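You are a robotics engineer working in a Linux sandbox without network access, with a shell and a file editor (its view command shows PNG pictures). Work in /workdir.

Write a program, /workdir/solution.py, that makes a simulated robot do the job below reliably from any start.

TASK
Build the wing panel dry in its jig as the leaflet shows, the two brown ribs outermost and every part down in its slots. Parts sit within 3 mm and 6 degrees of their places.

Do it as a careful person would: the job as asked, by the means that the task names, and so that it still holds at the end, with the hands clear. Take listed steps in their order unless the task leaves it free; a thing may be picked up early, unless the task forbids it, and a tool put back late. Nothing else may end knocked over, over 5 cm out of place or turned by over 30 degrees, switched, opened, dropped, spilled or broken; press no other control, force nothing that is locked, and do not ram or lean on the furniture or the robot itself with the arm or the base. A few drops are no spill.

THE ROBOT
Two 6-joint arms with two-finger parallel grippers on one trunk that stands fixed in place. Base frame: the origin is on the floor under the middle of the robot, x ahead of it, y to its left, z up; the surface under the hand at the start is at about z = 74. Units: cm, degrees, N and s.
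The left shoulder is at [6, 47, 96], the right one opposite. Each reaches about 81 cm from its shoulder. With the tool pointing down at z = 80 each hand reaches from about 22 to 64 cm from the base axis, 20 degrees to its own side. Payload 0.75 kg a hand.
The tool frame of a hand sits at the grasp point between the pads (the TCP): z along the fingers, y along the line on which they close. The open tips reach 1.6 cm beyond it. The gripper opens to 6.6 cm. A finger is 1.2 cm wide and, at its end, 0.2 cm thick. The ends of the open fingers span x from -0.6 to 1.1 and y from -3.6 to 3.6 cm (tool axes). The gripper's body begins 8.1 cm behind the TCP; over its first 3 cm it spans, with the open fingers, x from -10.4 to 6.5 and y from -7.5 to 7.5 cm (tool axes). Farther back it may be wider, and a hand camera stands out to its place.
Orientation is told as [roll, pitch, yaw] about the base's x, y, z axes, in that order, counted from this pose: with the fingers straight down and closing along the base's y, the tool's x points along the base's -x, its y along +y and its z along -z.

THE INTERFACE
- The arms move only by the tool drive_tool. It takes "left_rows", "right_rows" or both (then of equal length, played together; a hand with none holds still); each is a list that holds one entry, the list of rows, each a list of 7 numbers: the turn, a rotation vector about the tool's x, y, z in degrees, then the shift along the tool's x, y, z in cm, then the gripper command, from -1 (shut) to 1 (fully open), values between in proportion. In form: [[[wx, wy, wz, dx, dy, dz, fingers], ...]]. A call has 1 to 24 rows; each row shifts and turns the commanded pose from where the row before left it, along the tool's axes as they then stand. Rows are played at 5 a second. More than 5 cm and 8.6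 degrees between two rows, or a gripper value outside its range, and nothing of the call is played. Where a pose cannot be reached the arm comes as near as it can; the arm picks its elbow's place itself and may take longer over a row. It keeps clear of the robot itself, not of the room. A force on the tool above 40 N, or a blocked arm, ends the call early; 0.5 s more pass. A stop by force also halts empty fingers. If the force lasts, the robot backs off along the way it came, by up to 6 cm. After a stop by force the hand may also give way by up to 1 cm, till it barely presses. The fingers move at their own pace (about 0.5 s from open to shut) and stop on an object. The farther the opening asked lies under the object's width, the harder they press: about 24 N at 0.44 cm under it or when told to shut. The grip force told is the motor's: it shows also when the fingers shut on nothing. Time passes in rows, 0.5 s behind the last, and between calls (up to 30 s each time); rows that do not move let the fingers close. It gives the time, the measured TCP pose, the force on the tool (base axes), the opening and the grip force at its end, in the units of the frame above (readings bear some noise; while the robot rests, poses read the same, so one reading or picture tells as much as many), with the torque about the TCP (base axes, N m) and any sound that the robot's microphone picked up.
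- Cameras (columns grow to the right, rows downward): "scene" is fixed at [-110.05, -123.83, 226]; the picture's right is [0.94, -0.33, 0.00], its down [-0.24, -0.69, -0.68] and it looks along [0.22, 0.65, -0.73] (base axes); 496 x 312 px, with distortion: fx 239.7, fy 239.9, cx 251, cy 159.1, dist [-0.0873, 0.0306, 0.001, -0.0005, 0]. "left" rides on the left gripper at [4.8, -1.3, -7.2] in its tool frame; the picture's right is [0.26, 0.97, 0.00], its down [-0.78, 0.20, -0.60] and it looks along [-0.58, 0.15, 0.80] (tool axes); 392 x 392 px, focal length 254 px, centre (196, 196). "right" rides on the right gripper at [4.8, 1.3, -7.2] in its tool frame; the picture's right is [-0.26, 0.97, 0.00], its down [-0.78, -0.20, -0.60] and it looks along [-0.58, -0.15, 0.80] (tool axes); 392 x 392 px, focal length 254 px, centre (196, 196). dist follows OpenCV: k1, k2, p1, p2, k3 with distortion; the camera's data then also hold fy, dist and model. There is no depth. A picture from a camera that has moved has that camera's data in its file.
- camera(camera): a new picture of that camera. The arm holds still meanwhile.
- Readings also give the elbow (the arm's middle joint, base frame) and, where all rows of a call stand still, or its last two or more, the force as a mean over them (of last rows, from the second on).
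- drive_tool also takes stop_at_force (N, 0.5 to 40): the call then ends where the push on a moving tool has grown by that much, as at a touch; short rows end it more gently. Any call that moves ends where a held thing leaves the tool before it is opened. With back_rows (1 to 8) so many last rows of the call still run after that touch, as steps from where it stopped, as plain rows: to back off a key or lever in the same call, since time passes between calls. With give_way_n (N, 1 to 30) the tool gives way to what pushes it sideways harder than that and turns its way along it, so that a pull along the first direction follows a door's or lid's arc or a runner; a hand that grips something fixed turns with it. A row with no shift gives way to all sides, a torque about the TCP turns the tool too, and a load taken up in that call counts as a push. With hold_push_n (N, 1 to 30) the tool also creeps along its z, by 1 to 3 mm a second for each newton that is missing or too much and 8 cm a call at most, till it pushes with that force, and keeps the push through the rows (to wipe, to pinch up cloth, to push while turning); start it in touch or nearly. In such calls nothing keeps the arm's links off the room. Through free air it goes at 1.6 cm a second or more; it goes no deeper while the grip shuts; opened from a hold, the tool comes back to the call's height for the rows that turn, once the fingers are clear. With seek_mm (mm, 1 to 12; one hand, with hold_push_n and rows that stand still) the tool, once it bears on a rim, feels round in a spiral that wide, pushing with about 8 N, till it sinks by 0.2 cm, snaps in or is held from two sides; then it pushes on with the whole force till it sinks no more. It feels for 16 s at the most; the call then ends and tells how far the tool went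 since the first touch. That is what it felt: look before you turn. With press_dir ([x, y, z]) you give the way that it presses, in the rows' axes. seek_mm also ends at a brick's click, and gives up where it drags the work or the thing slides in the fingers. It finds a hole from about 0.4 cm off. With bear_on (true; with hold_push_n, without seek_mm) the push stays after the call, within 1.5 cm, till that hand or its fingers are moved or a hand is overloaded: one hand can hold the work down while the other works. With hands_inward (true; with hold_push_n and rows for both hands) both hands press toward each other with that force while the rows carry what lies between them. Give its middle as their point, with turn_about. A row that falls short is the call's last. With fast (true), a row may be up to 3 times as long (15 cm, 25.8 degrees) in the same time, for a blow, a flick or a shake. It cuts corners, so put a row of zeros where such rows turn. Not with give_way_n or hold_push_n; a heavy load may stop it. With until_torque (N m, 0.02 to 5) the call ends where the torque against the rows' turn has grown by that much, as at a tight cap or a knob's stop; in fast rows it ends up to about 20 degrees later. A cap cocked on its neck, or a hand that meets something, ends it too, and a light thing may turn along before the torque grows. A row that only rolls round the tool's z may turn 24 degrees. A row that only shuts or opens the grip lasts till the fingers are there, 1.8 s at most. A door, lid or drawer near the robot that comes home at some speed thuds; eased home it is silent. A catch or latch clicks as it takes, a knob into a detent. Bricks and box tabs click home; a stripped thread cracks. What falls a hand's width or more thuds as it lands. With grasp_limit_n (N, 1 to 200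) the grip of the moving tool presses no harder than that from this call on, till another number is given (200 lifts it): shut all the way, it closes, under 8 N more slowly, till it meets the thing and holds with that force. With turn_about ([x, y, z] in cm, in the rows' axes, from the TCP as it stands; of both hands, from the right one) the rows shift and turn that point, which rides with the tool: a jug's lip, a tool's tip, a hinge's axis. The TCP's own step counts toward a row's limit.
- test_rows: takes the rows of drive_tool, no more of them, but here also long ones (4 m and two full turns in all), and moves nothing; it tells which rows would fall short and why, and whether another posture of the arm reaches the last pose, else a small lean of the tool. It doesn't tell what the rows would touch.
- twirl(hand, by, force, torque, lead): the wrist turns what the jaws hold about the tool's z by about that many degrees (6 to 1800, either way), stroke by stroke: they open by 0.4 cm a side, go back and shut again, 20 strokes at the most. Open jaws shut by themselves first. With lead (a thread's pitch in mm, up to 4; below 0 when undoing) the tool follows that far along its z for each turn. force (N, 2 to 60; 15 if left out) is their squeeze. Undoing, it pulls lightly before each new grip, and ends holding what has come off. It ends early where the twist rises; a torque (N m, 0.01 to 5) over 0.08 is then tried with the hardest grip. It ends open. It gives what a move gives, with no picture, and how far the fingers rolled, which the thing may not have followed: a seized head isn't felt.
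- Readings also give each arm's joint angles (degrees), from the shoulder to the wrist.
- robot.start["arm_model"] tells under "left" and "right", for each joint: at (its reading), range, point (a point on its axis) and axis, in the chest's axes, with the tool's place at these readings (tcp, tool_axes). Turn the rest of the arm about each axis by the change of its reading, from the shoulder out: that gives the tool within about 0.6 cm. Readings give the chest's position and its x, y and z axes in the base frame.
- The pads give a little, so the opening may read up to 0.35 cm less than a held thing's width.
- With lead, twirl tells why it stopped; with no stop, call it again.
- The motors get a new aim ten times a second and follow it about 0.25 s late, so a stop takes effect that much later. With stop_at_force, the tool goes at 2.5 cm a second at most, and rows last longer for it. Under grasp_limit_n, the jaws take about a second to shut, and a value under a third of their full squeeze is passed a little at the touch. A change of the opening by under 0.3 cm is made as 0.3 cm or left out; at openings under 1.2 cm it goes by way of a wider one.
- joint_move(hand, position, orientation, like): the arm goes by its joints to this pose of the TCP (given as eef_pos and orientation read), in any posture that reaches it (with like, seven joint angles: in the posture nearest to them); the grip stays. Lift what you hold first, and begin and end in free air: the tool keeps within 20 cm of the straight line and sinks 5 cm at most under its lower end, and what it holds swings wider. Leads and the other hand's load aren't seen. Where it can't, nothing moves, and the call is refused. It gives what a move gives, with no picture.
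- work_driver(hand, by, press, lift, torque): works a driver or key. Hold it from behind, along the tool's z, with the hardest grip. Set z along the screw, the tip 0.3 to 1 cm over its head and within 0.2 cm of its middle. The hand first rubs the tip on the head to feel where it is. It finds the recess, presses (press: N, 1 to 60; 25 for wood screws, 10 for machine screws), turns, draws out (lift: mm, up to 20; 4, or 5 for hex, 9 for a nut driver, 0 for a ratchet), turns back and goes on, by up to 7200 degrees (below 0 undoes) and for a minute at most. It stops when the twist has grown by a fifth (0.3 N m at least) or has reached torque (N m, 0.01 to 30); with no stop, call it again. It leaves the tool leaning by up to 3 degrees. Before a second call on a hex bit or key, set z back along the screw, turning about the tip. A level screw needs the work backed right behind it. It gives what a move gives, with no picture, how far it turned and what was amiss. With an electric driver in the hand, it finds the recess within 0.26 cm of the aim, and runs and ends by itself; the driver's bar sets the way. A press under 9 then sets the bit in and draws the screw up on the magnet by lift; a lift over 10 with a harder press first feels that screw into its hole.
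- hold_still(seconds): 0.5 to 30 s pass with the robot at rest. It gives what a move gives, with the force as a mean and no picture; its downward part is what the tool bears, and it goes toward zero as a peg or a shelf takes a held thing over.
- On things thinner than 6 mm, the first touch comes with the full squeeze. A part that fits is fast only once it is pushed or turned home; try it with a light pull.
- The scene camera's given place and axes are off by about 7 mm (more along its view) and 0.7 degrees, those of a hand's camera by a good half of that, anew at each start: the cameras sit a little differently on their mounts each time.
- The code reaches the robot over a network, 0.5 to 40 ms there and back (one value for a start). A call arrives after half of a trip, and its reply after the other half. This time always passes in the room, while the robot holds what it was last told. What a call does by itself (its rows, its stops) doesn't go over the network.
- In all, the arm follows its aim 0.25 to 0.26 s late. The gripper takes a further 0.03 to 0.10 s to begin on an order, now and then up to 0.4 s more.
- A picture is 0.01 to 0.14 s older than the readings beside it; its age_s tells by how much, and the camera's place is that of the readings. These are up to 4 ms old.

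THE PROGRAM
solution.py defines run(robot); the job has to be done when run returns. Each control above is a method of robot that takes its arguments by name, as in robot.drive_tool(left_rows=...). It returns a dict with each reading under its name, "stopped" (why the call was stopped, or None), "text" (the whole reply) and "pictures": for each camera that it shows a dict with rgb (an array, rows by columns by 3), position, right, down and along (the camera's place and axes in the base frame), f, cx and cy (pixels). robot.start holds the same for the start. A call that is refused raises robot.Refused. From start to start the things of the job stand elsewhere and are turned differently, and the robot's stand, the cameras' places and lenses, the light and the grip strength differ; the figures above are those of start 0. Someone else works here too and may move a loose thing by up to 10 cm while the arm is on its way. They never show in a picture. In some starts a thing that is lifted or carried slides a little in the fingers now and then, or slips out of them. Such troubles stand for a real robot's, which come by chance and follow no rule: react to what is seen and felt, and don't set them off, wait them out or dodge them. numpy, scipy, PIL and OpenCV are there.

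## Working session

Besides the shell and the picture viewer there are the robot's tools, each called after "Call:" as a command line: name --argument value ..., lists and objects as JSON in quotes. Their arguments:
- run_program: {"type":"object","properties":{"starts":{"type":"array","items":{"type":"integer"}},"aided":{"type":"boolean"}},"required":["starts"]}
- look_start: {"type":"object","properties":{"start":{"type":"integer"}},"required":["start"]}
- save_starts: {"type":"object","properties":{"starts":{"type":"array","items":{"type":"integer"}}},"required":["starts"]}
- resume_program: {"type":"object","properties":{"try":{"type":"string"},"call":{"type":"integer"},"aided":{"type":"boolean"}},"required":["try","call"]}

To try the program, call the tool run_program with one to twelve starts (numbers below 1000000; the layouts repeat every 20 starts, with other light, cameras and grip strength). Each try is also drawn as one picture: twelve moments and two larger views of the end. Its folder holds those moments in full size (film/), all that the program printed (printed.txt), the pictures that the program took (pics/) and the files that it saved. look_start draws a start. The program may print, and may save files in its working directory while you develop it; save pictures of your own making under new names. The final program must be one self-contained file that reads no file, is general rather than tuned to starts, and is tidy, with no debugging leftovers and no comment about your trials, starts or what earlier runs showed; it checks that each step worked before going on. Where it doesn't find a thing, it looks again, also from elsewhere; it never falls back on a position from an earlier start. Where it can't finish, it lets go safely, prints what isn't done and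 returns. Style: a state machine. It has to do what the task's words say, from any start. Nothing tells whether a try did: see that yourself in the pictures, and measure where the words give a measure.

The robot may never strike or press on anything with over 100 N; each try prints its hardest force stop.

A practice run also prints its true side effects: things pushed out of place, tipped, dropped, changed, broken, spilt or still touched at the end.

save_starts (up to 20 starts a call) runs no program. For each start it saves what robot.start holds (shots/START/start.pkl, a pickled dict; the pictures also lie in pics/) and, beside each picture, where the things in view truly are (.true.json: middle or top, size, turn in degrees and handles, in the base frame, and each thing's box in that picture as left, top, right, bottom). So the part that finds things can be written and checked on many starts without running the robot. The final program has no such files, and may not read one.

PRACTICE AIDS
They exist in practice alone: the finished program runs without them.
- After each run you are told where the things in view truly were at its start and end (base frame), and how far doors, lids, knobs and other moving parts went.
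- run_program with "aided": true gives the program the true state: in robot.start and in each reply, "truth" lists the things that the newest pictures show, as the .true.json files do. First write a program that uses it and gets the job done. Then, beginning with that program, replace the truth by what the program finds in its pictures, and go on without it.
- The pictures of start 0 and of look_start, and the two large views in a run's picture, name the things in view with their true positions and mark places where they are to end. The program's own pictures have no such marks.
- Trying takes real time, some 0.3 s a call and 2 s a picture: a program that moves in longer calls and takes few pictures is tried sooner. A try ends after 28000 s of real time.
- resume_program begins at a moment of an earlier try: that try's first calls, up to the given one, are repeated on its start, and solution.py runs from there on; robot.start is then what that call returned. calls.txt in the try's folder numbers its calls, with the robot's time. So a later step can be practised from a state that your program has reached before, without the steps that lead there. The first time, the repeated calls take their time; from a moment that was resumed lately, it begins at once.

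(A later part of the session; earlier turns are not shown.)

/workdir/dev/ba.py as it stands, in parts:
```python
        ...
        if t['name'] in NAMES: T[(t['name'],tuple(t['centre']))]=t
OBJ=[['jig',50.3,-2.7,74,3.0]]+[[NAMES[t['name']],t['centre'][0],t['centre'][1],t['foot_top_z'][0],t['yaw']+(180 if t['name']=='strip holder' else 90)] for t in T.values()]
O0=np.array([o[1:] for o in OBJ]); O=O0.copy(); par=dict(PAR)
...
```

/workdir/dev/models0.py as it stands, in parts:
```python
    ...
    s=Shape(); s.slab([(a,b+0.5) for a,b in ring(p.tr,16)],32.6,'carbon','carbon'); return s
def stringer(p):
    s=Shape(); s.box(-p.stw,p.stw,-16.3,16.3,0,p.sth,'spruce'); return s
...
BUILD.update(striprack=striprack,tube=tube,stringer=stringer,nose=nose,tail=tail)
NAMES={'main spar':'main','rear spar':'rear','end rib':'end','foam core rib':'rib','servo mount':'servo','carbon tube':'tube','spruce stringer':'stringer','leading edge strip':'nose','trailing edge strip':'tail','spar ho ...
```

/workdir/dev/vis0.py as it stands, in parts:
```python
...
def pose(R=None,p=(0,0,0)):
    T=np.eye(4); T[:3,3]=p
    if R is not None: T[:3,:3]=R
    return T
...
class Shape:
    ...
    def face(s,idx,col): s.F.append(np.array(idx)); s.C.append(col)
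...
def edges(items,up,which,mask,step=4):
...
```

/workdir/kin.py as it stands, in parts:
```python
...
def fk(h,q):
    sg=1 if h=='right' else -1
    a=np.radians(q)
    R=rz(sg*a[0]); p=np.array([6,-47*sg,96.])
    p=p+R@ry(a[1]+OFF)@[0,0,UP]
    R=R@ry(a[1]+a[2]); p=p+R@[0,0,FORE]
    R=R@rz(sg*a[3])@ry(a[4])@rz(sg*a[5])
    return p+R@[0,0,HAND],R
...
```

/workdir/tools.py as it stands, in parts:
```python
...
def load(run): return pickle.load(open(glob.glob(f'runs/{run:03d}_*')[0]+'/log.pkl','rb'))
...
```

View /workdir/tmp/a.png

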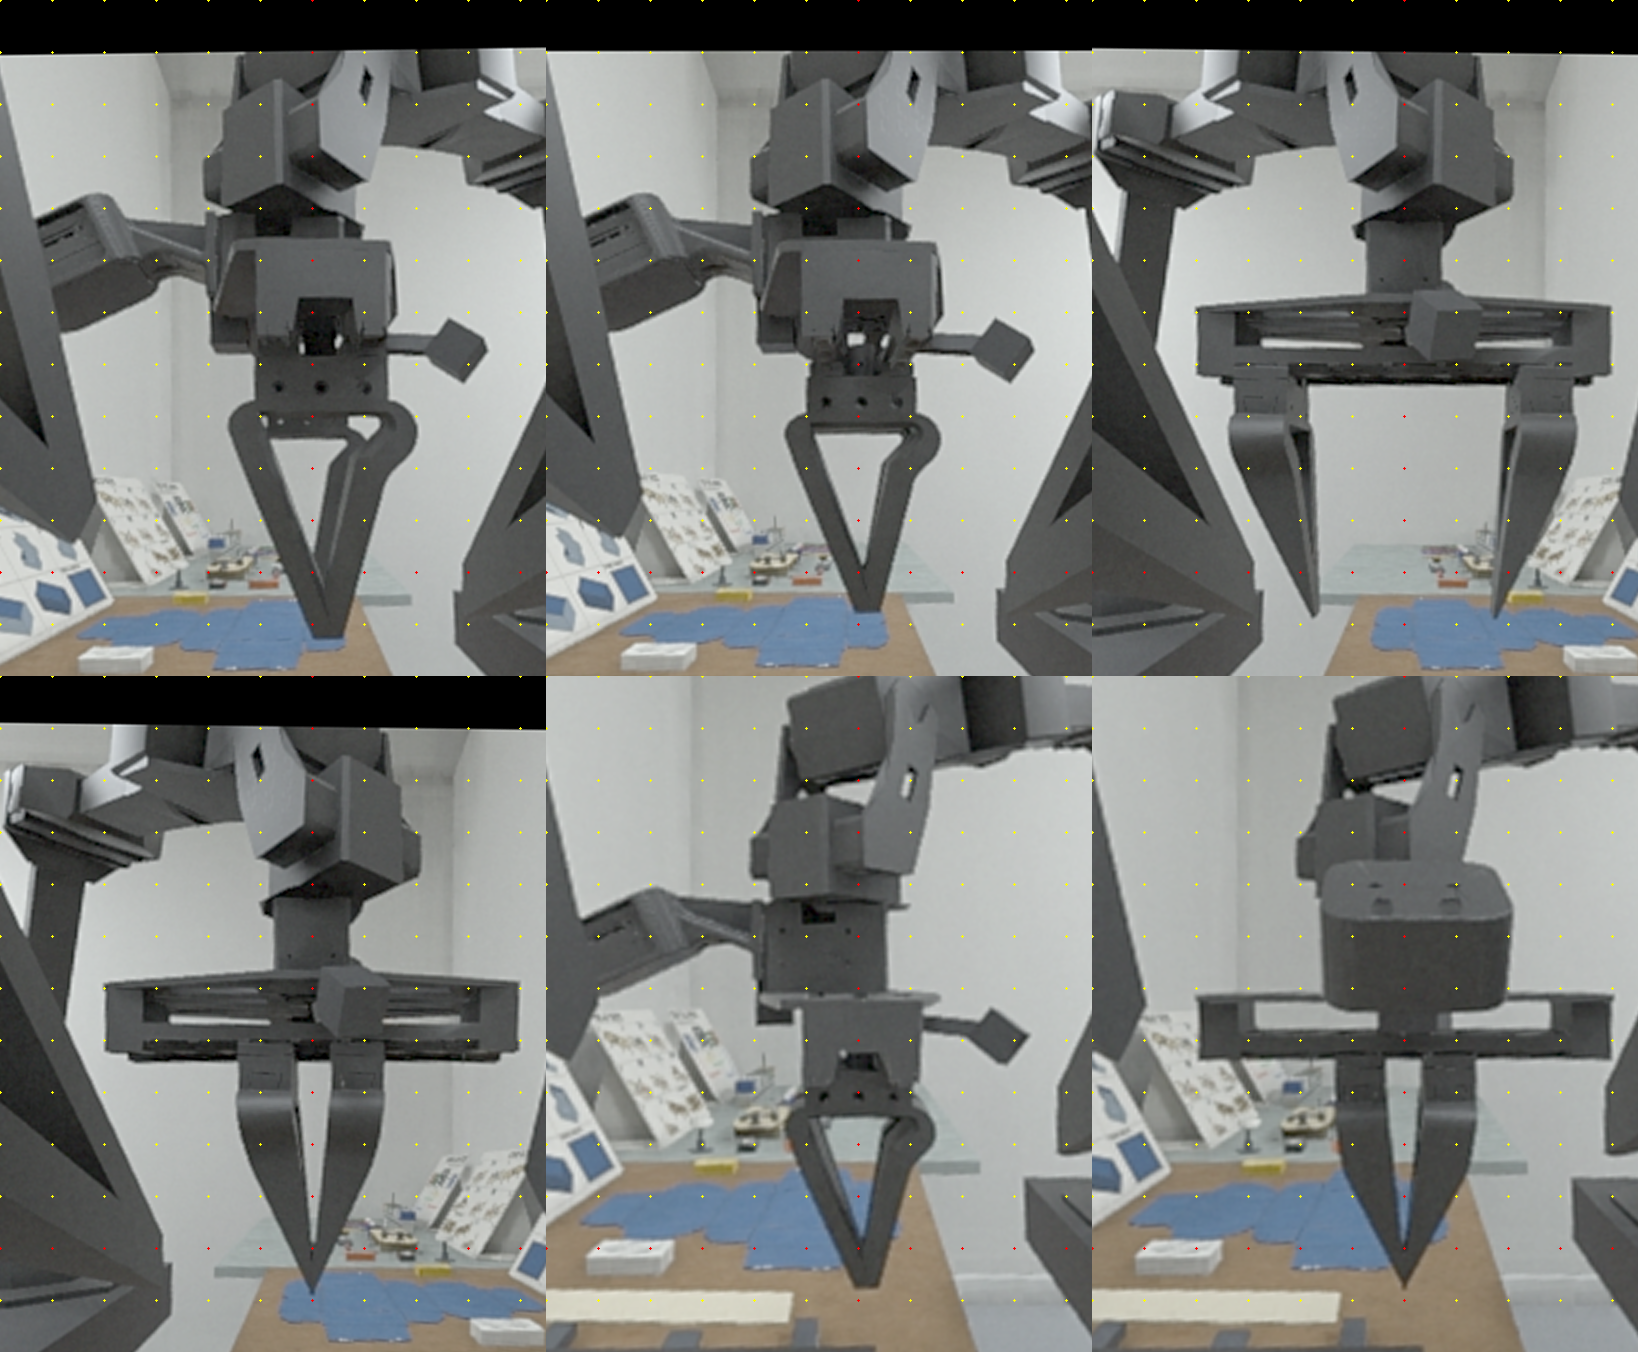

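```bash
mkdir -p /workdir/src && cd /workdir/src && cat > 10_frames.py <<'E'
"""Builds the wing panel dry in its jig, with two arms and their hand cameras.

The fixed jig serves to calibrate both arms. Every thing is found by matching
its shape against the pictures, and a state machine then carries the parts
into the jig in the leaflet's order. Units: cm, degrees and N.
"""
from collections import namedtuple

import cv2
import numpy as np
from scipy.spatial.transform import Rotation

cv2.setNumThreads(1)
RANDOM = np.random.default_rng(1)
TABLE_Z = 74.0
HANDS = ("right", "left")
SIDE = {"left": 1, "right": -1}


# ---------------------------------------------------------------- frames
# A frame is a 4 x 4 matrix, or a stack of them. A twist is a shift in cm
# followed by a rotation vector in degrees.

def shift(x=0.0, y=0.0, z=0.0):
    origin = np.stack(np.broadcast_arrays(x, y, z), -1)
    frame = np.tile(np.eye(4), origin.shape[:-1] + (1, 1))
    frame[..., :3, 3] = origin
    return frame


def turn(axis, degrees):
    i, j = {"x": (1, 2), "y": (2, 0), "z": (0, 1)}[axis]
    angle = np.radians(degrees)
    frame = np.tile(np.eye(4), np.shape(angle) + (1, 1))
    frame[..., i, i] = frame[..., j, j] = np.cos(angle)
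    frame[..., j, i] = np.sin(angle)
    frame[..., i, j] = -np.sin(angle)
    return frame


def inverse(frame):
    result = frame.copy()
    result[..., :3, :3] = np.swapaxes(frame[..., :3, :3], -1, -2)
    result[..., :3, 3:] = -result[..., :3, :3] @ frame[..., :3, 3:]
    return result


def apply(frame, points):
    points = np.asarray(points, float)
    origin = frame[..., :3, 3] if points.ndim == 1 else frame[..., None, :3, 3]
    return points @ np.swapaxes(frame[..., :3, :3], -1, -2) + origin


def from_twist(twist):
    twist = np.asarray(twist, float)
    frame = shift(twist[..., 0], twist[..., 1], twist[..., 2])
    frame[..., :3, :3] = Rotation.from_rotvec(twist[..., 3:], degrees=True).as_matrix()
    return frame


def twist_between(start, end):
    """The twist, in the axes of start, that leads to end."""
    step = inverse(start) @ end
    rotation = Rotation.from_matrix(step[..., :3, :3]).as_rotvec(degrees=True)
    return np.concatenate([step[..., :3, 3], rotation], -1)


def adjoint(frame):
    """Carries a small twist from a frame's own axes into those of its parent."""
    rotation = frame[:3, :3]
    matrix = np.kron(np.eye(2), rotation)
    matrix[:3, 3:] = np.radians(np.cross(frame[:3, 3], rotation.T).T)
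    return matrix


def spread(*deviations):
    return np.diag(np.square(deviations))


def norm(vectors):
    return np.linalg.norm(vectors, axis=-1)


def heading(frame):
    return np.degrees(np.arctan2(-frame[0, 1], frame[1, 1]))


# ---------------------------------------------------------------- kinematics

UPPER_ARM, FOREARM, WRIST_TO_TCP = np.hypot(6, 30), 30.0, 19.97
ELBOW_OFFSET = np.degrees(np.arctan2(6, 30))
JOINT_LOW = np.array([-100, -60, 24, -125, 10, -172])
JOINT_HIGH = np.array([120, 68.5, 150, 125, 108, 172])
DOWN = turn("y", 180)
CAMERA_MOUNT = {"left": from_twist([4.8, -1.3, -7.2, -31.18, -23.96, 72.45]),
                "right": from_twist([4.8, 1.3, -7.2, -25.71, -33.38, 100.83])}


def shoulder(hand):
    return shift(6, 47 * SIDE[hand], 96)


def forward(hand, joints):
    """The tool frame that the robot reads at these six joint angles."""
    q = np.moveaxis(np.asarray(joints, float), -1, 0)
    sign = -SIDE[hand]
    return (shoulder(hand) @ turn("z", sign * q[0])
            @ turn("y", q[1] + ELBOW_OFFSET) @ shift(z=UPPER_ARM)
            @ turn("y", q[2] - ELBOW_OFFSET) @ shift(z=FOREARM)
            @ turn("z", sign * q[3]) @ turn("y", q[4]) @ turn("z", sign * q[5])
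            @ shift(z=WRIST_TO_TCP))


def backward(hand, tool):
    """The joint angles for a tool frame; the arm is stretched where it is out of reach."""
    sign = -SIDE[hand]
    wrist = inverse(shoulder(hand)) @ tool @ shift(z=-WRIST_TO_TCP)
    x, y, z = np.moveaxis(wrist[..., :3, 3], -1, 0)
    cosine = (x * x + y * y + z * z - UPPER_ARM ** 2 - FOREARM ** 2) / (2 * UPPER_ARM * FOREARM)
    bend = np.arccos(np.clip(cosine, -1, 1))
    azimuth = np.arctan2(y, x)
    lift = (np.arctan2(np.hypot(x, y), z)
            - np.arctan2(FOREARM * np.sin(bend), UPPER_ARM + FOREARM * np.cos(bend)))
    m = turn("y", -np.degrees(lift + bend)) @ turn("z", -np.degrees(azimuth)) @ wrist
    angles = np.stack([sign * azimuth, lift, bend,
                       sign * np.arctan2(m[..., 1, 2], m[..., 0, 2]),
                       np.arccos(np.clip(m[..., 2, 2], -1, 1)),
                       sign * np.arctan2(m[..., 2, 1], -m[..., 2, 0])], -1)
    return np.degrees(angles) + [0, -ELBOW_OFFSET, ELBOW_OFFSET, 0, 0, 0]


def joint_room(joints):
    """Degrees left to the nearest joint limit; below zero where a pose is not to be used."""
    return np.minimum(joints - JOINT_LOW, JOINT_HIGH - joints).min(-1)


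class Calibration:
    """Where the hands and their cameras truly are, learnt from pictures of the jig.

    Each arm has 18 errors: of the camera's mount, of its joint readings and of
    its shoulder. The last three values are the place of the jig.
    """

    ARM_DEVIATION = [0.3] * 3 + [0.5] * 3 + [0.7] * 3 + [2.5] * 3 + [0.7, 0.4, 0.5] + [0.5] * 3
    SLICE = {"left": slice(0, 18), "right": slice(18, 36)}
    PICTURE_NOISE = spread(0.025, 0.025, 0.025, 0.06, 0.06, 0.06)

    def __init__(self):
        self.prior = spread(*self.ARM_DEVIATION * 2, 10, 10, 10)
        self.covariance = self.prior
        self.expected = np.zeros(39)
        self.values = np.zeros(39)
        self.sightings = []

    def base(self, hand, values):
        mounted = shoulder(hand)
        return mounted @ from_twist(values[self.SLICE[hand]][12:]) @ inverse(mounted)

    def tool(self, hand, joints, values=None):
        values = self.values if values is None else values
        return self.base(hand, values) @ forward(hand, joints + values[self.SLICE[hand]][6:12])

    def joints(self, hand, tool):
        nominal = inverse(self.base(hand, self.values)) @ tool
        return backward(hand, nominal) - self.values[self.SLICE[hand]][6:12]

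    def mount(self, hand, values=None):
        values = self.values if values is None else values
        return CAMERA_MOUNT[hand] @ from_twist(values[self.SLICE[hand]][:6])

    def camera(self, hand, joints, values=None):
        return self.tool(hand, joints, values) @ self.mount(hand, values)

    def jig(self, values=None):
        x, y, yaw = (self.values if values is None else values)[36:]
        return shift(x, y, TABLE_Z) @ turn("z", yaw)

    def guess_jig(self, pose):
        self.values[36:] = self.expected[36:] = pose[0, 3], pose[1, 3], heading(pose)

    def jig_in_camera(self, hand, joints, values=None):
        return inverse(self.camera(hand, joints, values)) @ self.jig(values)

    def jacobian(self, hand, joints):
        """How the jig's frame in a picture moves with each of the values."""
        now = self.jig_in_camera(hand, joints)
        columns = np.zeros(now.shape[:-2] + (6, 39))
        for k in np.r_[self.SLICE[hand], 36:39]:
            moved = self.jig_in_camera(hand, joints, self.values + 0.01 * np.eye(39)[k])
            columns[..., k] = twist_between(now, moved) / 0.01
        return columns

    def picture_noise(self, hand, joints):
        carry = adjoint(inverse(self.jig_in_camera(hand, joints)))
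        return carry @ self.PICTURE_NOISE @ carry.T

    def doubt(self, hand, joints):
        """The covariance of the jig's frame as this camera should see it."""
        jacobian = self.jacobian(hand, joints)
        return jacobian @ self.covariance @ jacobian.T + self.picture_noise(hand, joints)

    def learn(self, hand, joints, seen, covariance):
        """Takes in the jig's frame as seen in one picture, and solves for all values anew."""
        weight = np.linalg.inv(covariance + self.picture_noise(hand, joints))
        self.sightings.append((hand, joints, seen, weight, self.jacobian(hand, joints)))
        for _ in range(3):
            normal = np.linalg.inv(self.prior)
            pull = normal @ (self.expected - self.values)
            for hand, joints, seen, weight, jacobian in self.sightings:
                miss = twist_between(self.jig_in_camera(hand, joints), seen)
                trust = 1.0 if joints is self.sightings[-1][1] and _ == 0 else \
                    1 / max(1.0, miss @ weight @ miss / 20)
                normal += trust * jacobian.T @ weight @ jacobian
                pull += trust * jacobian.T @ weight @ miss
            self.covariance = np.linalg.inv(normal)
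            self.values = self.values + self.covariance @ pull


E
cat > 20_shapes.py <<'E'
# ---------------------------------------------------------------- shapes
# A thing's x runs from the wing's nose to its tail, y along the span and z up
# from its underside.

COLOURS = dict(
    table=(100, 82, 58), plate=(178, 187, 186), rail=(150, 158, 157), block=(118, 135, 148),
    mark=(50, 58, 125), label=(190, 168, 50), white=(220, 226, 223), ply=(200, 188, 148),
    burnt=(80, 62, 52), green=(50, 92, 50), lime=(118, 182, 137), foam=(165, 195, 203),
    brown=(90, 62, 42), dark_brown=(64, 52, 46), rack=(52, 56, 59), blue=(52, 84, 150),
    tray=(208, 202, 165), carbon=(52, 54, 55), spruce=(200, 158, 100), grey=(80, 84, 84),
    balsa=(215, 213, 187), finger=(28, 28, 28))
STATIONS = np.arange(-15, 16, 5)
MAIN_X, REAR_X = -4.0, 3.5
PLATE_Z, RAIL_Z = 1.15, 2.15


class Shape:
    """A body of flat faces, each of one colour."""

    def __init__(self):
        self.vertices, self.faces, self.paints, self.edges = [], [], [], []

    def add_face(self, corners, paint):
        self.faces.append(np.array(corners))
        self.paints.append(paint)

    def loft(self, rings, paint, end_paint=None, rounded=False):
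        """Joins polygons of equal corner count. Rounded edges show only as an outline."""
        rings = np.array(rings, float)
        area = np.cross(rings[0], np.roll(rings[0], -1, 0)).sum(0)
        if area @ (rings[-1] - rings[0]).mean(0) < 0:
            rings = rings[:, ::-1]
        index = len(self.vertices) + np.arange(rings.size // 3).reshape(rings.shape[:2])
        following = np.roll(index, -1, 1)
        self.vertices += list(rings.reshape(-1, 3))
        self.edges += [(a, b, False) for a, b in zip(index.flat, following.flat)]
        for a, b, c, d in zip(index[:-1].flat, following[:-1].flat,
                              following[1:].flat, index[1:].flat):
            self.add_face([a, b, c, d], paint)
            self.edges.append((a, d, rounded))
        self.add_face(index[0, ::-1], end_paint or paint)
        self.add_face(index[-1], end_paint or paint)
        return self

    def box(self, xs, ys, zs, paint, chamfer=0.0):
        (x0, x1), (y0, y1) = sorted(xs), sorted(ys)
        levels = [(zs[0], 0), (zs[1] - chamfer, 0)] + [(zs[1], chamfer)] * (chamfer > 0)
        return self.loft([[(x0 + c, y0 + c, z), (x1 - c, y0 + c, z), (x1 - c, y1 - c, z),
                           (x0 + c, y1 - c, z)] for z, c in levels], paint)

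    def bar(self, profile, length, paint, end_paint=None, rounded=False):
        rings = [[(x, y, z) for x, z in profile] for y in (-length / 2, length / 2)]
        return self.loft(rings, paint, end_paint, rounded)

    def decal(self, corners, paint):
        index = len(self.vertices) + np.arange(len(corners))
        self.vertices += list(np.array(corners, float))
        self.edges += [(a, b, False) for a, b in zip(index, np.roll(index, -1))]
        self.add_face(index, paint)
        return self

    def patch(self, x, y, z, width, length, paint):
        return self.decal([(x + a * width / 2, y + b * length / 2, z + 0.01)
                           for a, b in ((-1, -1), (1, -1), (1, 1), (-1, 1))], paint)

    def finish(self):
        self.vertices, self.edges = np.array(self.vertices), np.array(self.edges, int)
        areas = np.array([np.cross(self.vertices[f], self.vertices[np.roll(f, -1)]).sum(0) / 2
                          for f in self.faces])
        self.areas = norm(areas)
        self.normals = areas / self.areas[:, None]
        self.anchors = np.array([face[0] for face in self.faces])
        self.colours = np.array([COLOURS[paint] for paint in self.paints], np.float32)
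        self.low, self.high = self.vertices.min(0), self.vertices.max(0)
        self.centre = (self.low + self.high) / 2
        return self

    def outline(self, step):
        """Points along all edges, about one in each cube of that size."""
        points = np.concatenate([np.linspace(a, b, int(2 * norm(b - a) / step) + 2)
                                 for a, b in self.vertices[self.edges[:, :2]]])
        points = points[np.argsort(-norm(points - self.centre))]
        return points[np.unique(np.floor((points - self.centre) / step), axis=0,
                                return_index=True)[1]]

    def scatter(self, face, count):
        """Random points on one face."""
        corners = self.vertices[self.faces[face]]
        normal = self.normals[face]
        flat = np.delete(np.arange(3), np.abs(normal).argmax())
        contour = corners[:, flat].astype(np.float32)
        points = RANDOM.uniform(corners.min(0), corners.max(0), (4 * count, 3))
        axis = np.abs(normal).argmax()
        points[:, axis] -= (points - corners[0]) @ normal / normal[axis]
        inside = [cv2.pointPolygonTest(contour, tuple(p), False) >= 0 for p in points[:, flat]]
        return points[inside][:count]


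def circle(x, z, radius, corners):
    angles = np.arange(corners) * 2 * np.pi / corners
    return np.c_[x + radius * np.cos(angles), z + radius * np.sin(angles)]


def notch(x, half_width, floor, before, after, chamfer):
    """The corners of a chamfered slot in an edge; the chamfer's sign leads into the material."""
    wide = half_width + abs(chamfer)
    return [(x - wide, before), (x - half_width, before + chamfer), (x - half_width, floor),
            (x + half_width, floor), (x + half_width, after + chamfer), (x + wide, after)]


def jig_shape():
    shape = Shape().box((-11.05, 11.05), (-19.5, 19.5), (0, PLATE_Z), "plate")
    shape.patch(-10.43, 0, PLATE_Z, 1.27, 4, "white")
    for x in (MAIN_X, REAR_X):
        shape.box((x - 1.08, x + 1.08), (-18.42, 18.42), (PLATE_Z, RAIL_Z), "rail")
        for y in STATIONS:
            shape.patch(x, y, RAIL_Z, 2.16, 0.14, "mark")
        for end in (-1, 1):
            shape.loft([[(x + a, end * b, z) for a, b in (
                (c - 1.08, 16.2 + c), (-0.27 - c, 16.2 + c), (-0.27 - c, 17.53 + c),
                (0.27 + c, 17.53 + c), (0.27 + c, 16.2 + c), (1.08 - c, 16.2 + c),
                (1.08 - c, 18.42 - c), (c - 1.08, 18.42 - c))]
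                for z, c in ((RAIL_Z, 0), (3.44, 0), (3.69, 0.25))], "block")
    for end in (-1, 1):
        shape.patch(-0.26, end * 7.5, PLATE_Z, 1.16, 3.55, "label")
        cradle, stop = (end * 11.4, end * 13.6), (end * 15.41, end * 16.61)
        for walls, stop_xs, top in (((-10.14, -9.54, -7.68, -7.07), (-9.35, -7.88), 3.36),
                                    ((5.08, 5.69, 9.56, 10.16), (5.89, 9.36), 2.86)):
            shape.box(walls[::3], cradle, (PLATE_Z, RAIL_Z), "block")
            shape.box(walls[:2], cradle, (RAIL_Z, top), "block", 0.2)
            shape.box(walls[2:], cradle, (RAIL_Z, top), "block", 0.2)
            shape.box(stop_xs, stop, (PLATE_Z, top), "block", 0.2)
    return shape


def spar_shape(height, floor, edge_paint, face_paint):
    profile = [(17.5, height), (17.5, 0), (-17.5, 0), (-17.5, height)]
    for y in STATIONS:
        profile += notch(y, 0.33, floor, height, height, -0.18)
    rings = [[(x, y, z) for y, z in profile] for x in (-0.25, 0.25)]
    return Shape().loft(rings, edge_paint, face_paint)


def rib_shape(edge_paint, face_paint):
    bottom = ([(-6.65, 0)] + notch(-3.0, 0.28, 1.47, 0, 0, 0.15)
              + notch(4.5, 0.28, 0.96, 0, 0, 0.15) + [(6.65, 0)])
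    top = ([(-6.65, 2.31)] + notch(-5.09, 0.52, 1.66, 2.69, 2.9, -0.15)
           + [(-2.7, 3.03), (-1.2, 2.94), (0.3, 2.78)]
           + notch(2.47, 0.33, 1.57, 2.43, 2.28, -0.15) + [(4.8, 1.84), (6.65, 1.31)])
    return Shape().bar(bottom + top[::-1], 0.6, edge_paint, face_paint)


def servo_shape():
    return (Shape().box((-3.4, 3.4), (-2.1, 2.1), (0, 0.25), "tray")
            .box((-2.59, 0.59), (-0.59, 0.59), (0.25, 0.5), "blue")
            .box((-2.17, 0.17), (-0.59, 0.59), (0.5, 2.41), "blue")
            .box((-1.92, -0.1), (-0.25, 0.25), (2.72, 2.9), "white"))


def rib_holder_shape():
    shape = Shape().box((-6.6, 6.6), (-11.76, 11.76), (0, 0.58), "rack")
    for y in 3.5 * np.arange(-3, 4):
        for end in (-1, 1):
            for side in (-1, 1):
                shape.box((end * 4.86, end * 6.24), (y + side * 0.32, y + side * 0.89),
                          (0.58, 1.44), "rack", 0.15)
    return shape


def spar_holder_shape():
    shape = Shape().box((-3.18, 3.18), (-13.48, 13.48), (0, 0.58), "rack")
    for x in (-2, 2):
        for end in (-1, 1):
            for side in (-1, 1):
                shape.box((x + side * 0.28, x + side * 0.88), (end * 11.49, end * 13.48),
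                          (0.58, 1.69), "rack", 0.2)
    return shape


def strip_holder_shape():
    shape = Shape().box((-9.8, 9.8), (-1.5, 1.5), (0, 0.4), "rack")
    shape.box((-1.5, 1.5), (-9, 9), (0, 0.4), "rack")
    for ys in ((-11, -9), (9, 11)):
        shape.box((-9.8, 9.8), ys, (0, 1.4), "rack")
        for xs in ((7.25, 7.65), (8.75, 9.15)):
            shape.box(xs, ys, (1.4, 2.0), "rack")
    return shape


def leaflet_shape():
    return Shape().bar([(0, 0), (0.3, 0), (13.9, 26.3), (13.6, 26.4)], 42, "white")


def finger_shape():
    """The finger on the tool's +y side, with the hand shut."""
    sections = ((1.6, -0.15, 0.87, 0, 0.08), (-3.9, -2.2, 2.15, 0.42, 2.1),
                (-5.2, -2.7, 3.1, 0.52, 2.6), (-7.5, -2.0, 2.3, 0.7, 2.6))
    return Shape().loft([[(x0, y0, z), (x1, y0, z), (x1, y1, z), (x0, y1, z)]
                         for z, x0, x1, y0, y1 in sections], "finger")


def hand_shape():
    """All of the hand behind the fingers: rail, camera, housing and wrist."""
    return (Shape().box((-1.9, 2.1), (-7.6, 7.6), (-10.2, -7.5), "finger")
            .box((4.3, 6.6), (-2.5, 2.5), (-9.3, -7.0), "finger")
            .bar([(-9.6, -9.1), (-11.2, -12.2), (-7.3, -14.3), (-3.5, -13), (-3.5, -11)],
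                 5.4, "finger")
            .box((-3.6, 3.6), (-3.6, 3.6), (-23, -10.2), "finger"))


NOSE_PROFILE = [(0.9, 0), (0.9, 2.29), (0.1, 1.89), (-0.5, 1.43), (-0.82, 1.03), (-0.9, 0.71),
                (-0.8, 0.33), (-0.55, 0.08), (-0.1, 0)]
SHAPES = {kind: shape.finish() for kind, shape in {
    "table": Shape().patch(0, 0, -0.02, 200, 240, "table"),
    "jig": jig_shape(),
    "leaflet": leaflet_shape(),
    "spar holder": spar_holder_shape(),
    "rib holder": rib_holder_shape(),
    "strip holder": strip_holder_shape(),
    "main spar": spar_shape(2.9, 1.38, "burnt", "ply"),
    "rear spar": spar_shape(1.8, 0.89, "lime", "green"),
    "end rib": rib_shape("dark_brown", "brown"),
    "foam rib": rib_shape("foam", "ply"),
    "servo mount": servo_shape(),
    "carbon tube": Shape().bar(circle(0, 0.5, 0.5, 16), 32.6, "carbon", rounded=True),
    "stringer": Shape().box((-0.3, 0.3), (-16.3, 16.3), (0, 0.8), "spruce"),
    "leading edge": Shape().bar(NOSE_PROFILE, 30.6, "grey", rounded=True),
    "trailing edge": Shape().bar([(-1.9, 0), (1.9, 0), (1.9, 0.26), (-1.9, 1.28)], 30.6, "balsa"),
    "finger": finger_shape(),
    "hand": hand_shape(),
}.items()}
FINGER_POINTS = SHAPES["finger"].outline(0.35)
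FINGER_POINTS = FINGER_POINTS[(FINGER_POINTS[:, 2] > -2.5) | (np.arange(len(FINGER_POINTS)) % 4 == 0)]
BODY_POINTS = SHAPES["hand"].outline(2.0)


def both_fingers(points, opening):
    points = points + [0, opening / 2, 0]
    return np.concatenate([points, points * [1, -1, 1]])


E
cd /workdir && python - <<'E'
import time; t=time.time()
exec(open('src/10_frames.py').read()+open('src/20_shapes.py').read())
print(time.time()-t,len(FINGER_POINTS),len(BODY_POINTS))
import kin
q=np.array([30,20,80,10,60,-40.])
for h in HANDS: print(forward(h,q)[:3,3],kin.fk(h,q)[0],backward(h,forward(h,np.array([q,q+5]))))
import pickle
print({k:round(v,2) for k,v in pickle.load(open('tmp/ba.pkl','rb'))[0].items()})
E
```

```text
1.0837552547454834 104 118
[ 49.8077934  -18.23980458  98.42230187] [ 49.8077934  -18.23980458  98.42230187] [[ 30.  20.  80.  10.  60. -40.]
 [ 35.  25.  85.  15.  65. -35.]]
[49.8077934  18.23980458 98.42230187] [49.8077934  18.23980458 98.42230187] [[ 30.  20.  80.  10.  60. -40.]
 [ 35.  25.  85.  15.  65. -35.]]
{'px': np.float64(11.07), 'py': np.float64(19.48), 'pz': np.float64(1.13), 'xm': np.float64(-3.98), 'xr': np.float64(3.52), 'rw': np.float64(1.08), 'ry': np.float64(18.42), 'rz': np.float64(2.14), 'by0': np.float64(16.2), 'by1': np.float64(17.51), 'bz': np.float64(3.69), 'bzr': np.float64(3.69), 'bs': np.float64(0.26), 'bc': 0.25, 'mw': np.float64(0.14), 'mp': 5.0, 'ly0': np.float64(11.41), 'ly1': np.float64(13.6), 'lx0': np.float64(-10.13), 'lx1': np.float64(-9.53), 'lx2': np.float64(-7.67), 'lx3': np.float64(-7.06), 'lzb': np.float64(2.15), 'lz': np.float64(3.36), 'lc': 0.2, 'sy0': np.float64(15.42), 'sy1': np.float64(16.61), 'sx0': np.float64(-9.34), 'sx1': np.float64(-7.87), 'sz': np.float64(3.36), 'ty0': np.float64(11.41), 'ty1': np.float64(13.6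), 'tx0': np.float64(5.09), 'tx1': np.float64(5.71), 'tx2': np.float64(9.57), 'tx3': np.float64(10.17), 'tzb': np.float64(2.13), 'tz': np.float64(2.86), 'ux0': np.float64(5.9), 'ux1': np.float64(9.37), 'uz': np.float64(2.86), 'scx': np.float64(9.7), 'scy': np.float64(18.5), 'scr': np.float64(0.5), 'lbx': np.float64(-0.26), 'lby': np.float64(7.5), 'lbdx': np.float64(1.16), 'lbdy': np.float64(3.55), 'nx': np.float64(-10.43), 'ndx': np.float64(1.27), 'ndy': np.float64(4.03), 'mh': np.float64(2.88), 'md': np.float64(1.38), 'rh': np.float64(1.83), 'rd': np.float64(0.89), 'sw': np.float64(0.32), 'sc': np.float64(0.16), 'r_n': np.float64(-6.66), 'r_t': np.float64(6.64), 'r_m': np.float64(-3.0), 'r_r': np.float64(4.49), 'r_w': np.float64(0.27), 'r_hm': np.float64(1.47), 'r_hr': np.float64(0.96), 'r_c': np.float64(0.04), 'r_tx': np.float64(-5.09), 'r_tw': np.float64(0.52), 'r_tz': np.float64(1.66), 'r_sx': np.float64(2.46), 'r_sw': np.float64(0.33), 'r_sz': np.float64(1.57), 'h0': np.float64(2.31), 'h1': np.float64(2.69), 'h2': np.float64(2.9), 'h3': np.float64(3.03), 'h4': np.float64(2.94), 'h5': np.float64(2.78), 'h6': np.float64(2.43), 'h7': np.float64(2.28), 'h8': np.float64(1.84), 'h9': np.float64(1.31), 'hx': np.float64(-0.35), 'hz': np.float64(1.23), 'hr': np.float64(0.79), 'rt': 0.6, 'kx': np.float64(6.72), 'ky': np.float64(11.76), 'kz': np.float64(0.5), 'kcx0': np.float64(4.86), 'kcx1': np.float64(6.24), 'kcy0': np.float64(0.31), 'kcy1': np.float64(0.89), 'kcz': np.float64(1.44), 'kp': 3.5, 'gx': np.float64(3.16), 'gy': np.float64(13.48), 'gz': np.float64(0.53), 'gcy0': np.float64(11.49), 'gcx0': np.float64(0.27), 'gcx1': np.float64(1.0), 'gcz': np.float64(1.69), 'vx': np.float64(3.41), 'vy': np.float64(2.14), 'vz': np.float64(0.25), 'v0': np.float64(-2.17), 'v1': np.float64(0.17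), 'vw': np.float64(0.59), 'vh': np.float64(2.41), 'vf': np.float64(0.42), 'vfz': 0.5, 'vn0': np.float64(-1.92), 'vn1': np.float64(-0.1), 'vnw': np.float64(0.25), 'vnz0': 2.72, 'vnz': np.float64(2.86), 'wz': np.float64(1.34), 'wy0': np.float64(8.98), 'wy1': np.float64(11.0), 'wx': np.float64(9.77), 'wm': np.float64(1.42), 'wmz': np.float64(0.41), 'ws': np.float64(1.2), 'wc0': np.float64(0.68), 'wc1': np.float64(0.99), 'wcx': np.float64(8.18), 'e0': np.float64(0.1), 'e1': np.float64(1.89), 'e2': np.float64(1.43), 'e3': np.float64(1.03), 'e4': np.float64(0.71), 'e5': np.float64(0.09), 'e6': np.float64(0.05), 'eh': np.float64(2.29), 'tt': np.float64(0.26), 'th': np.float64(1.28), 'stw': np.float64(0.3), 'sth': np.float64(0.78), 'tr': np.float64(0.48)}
```

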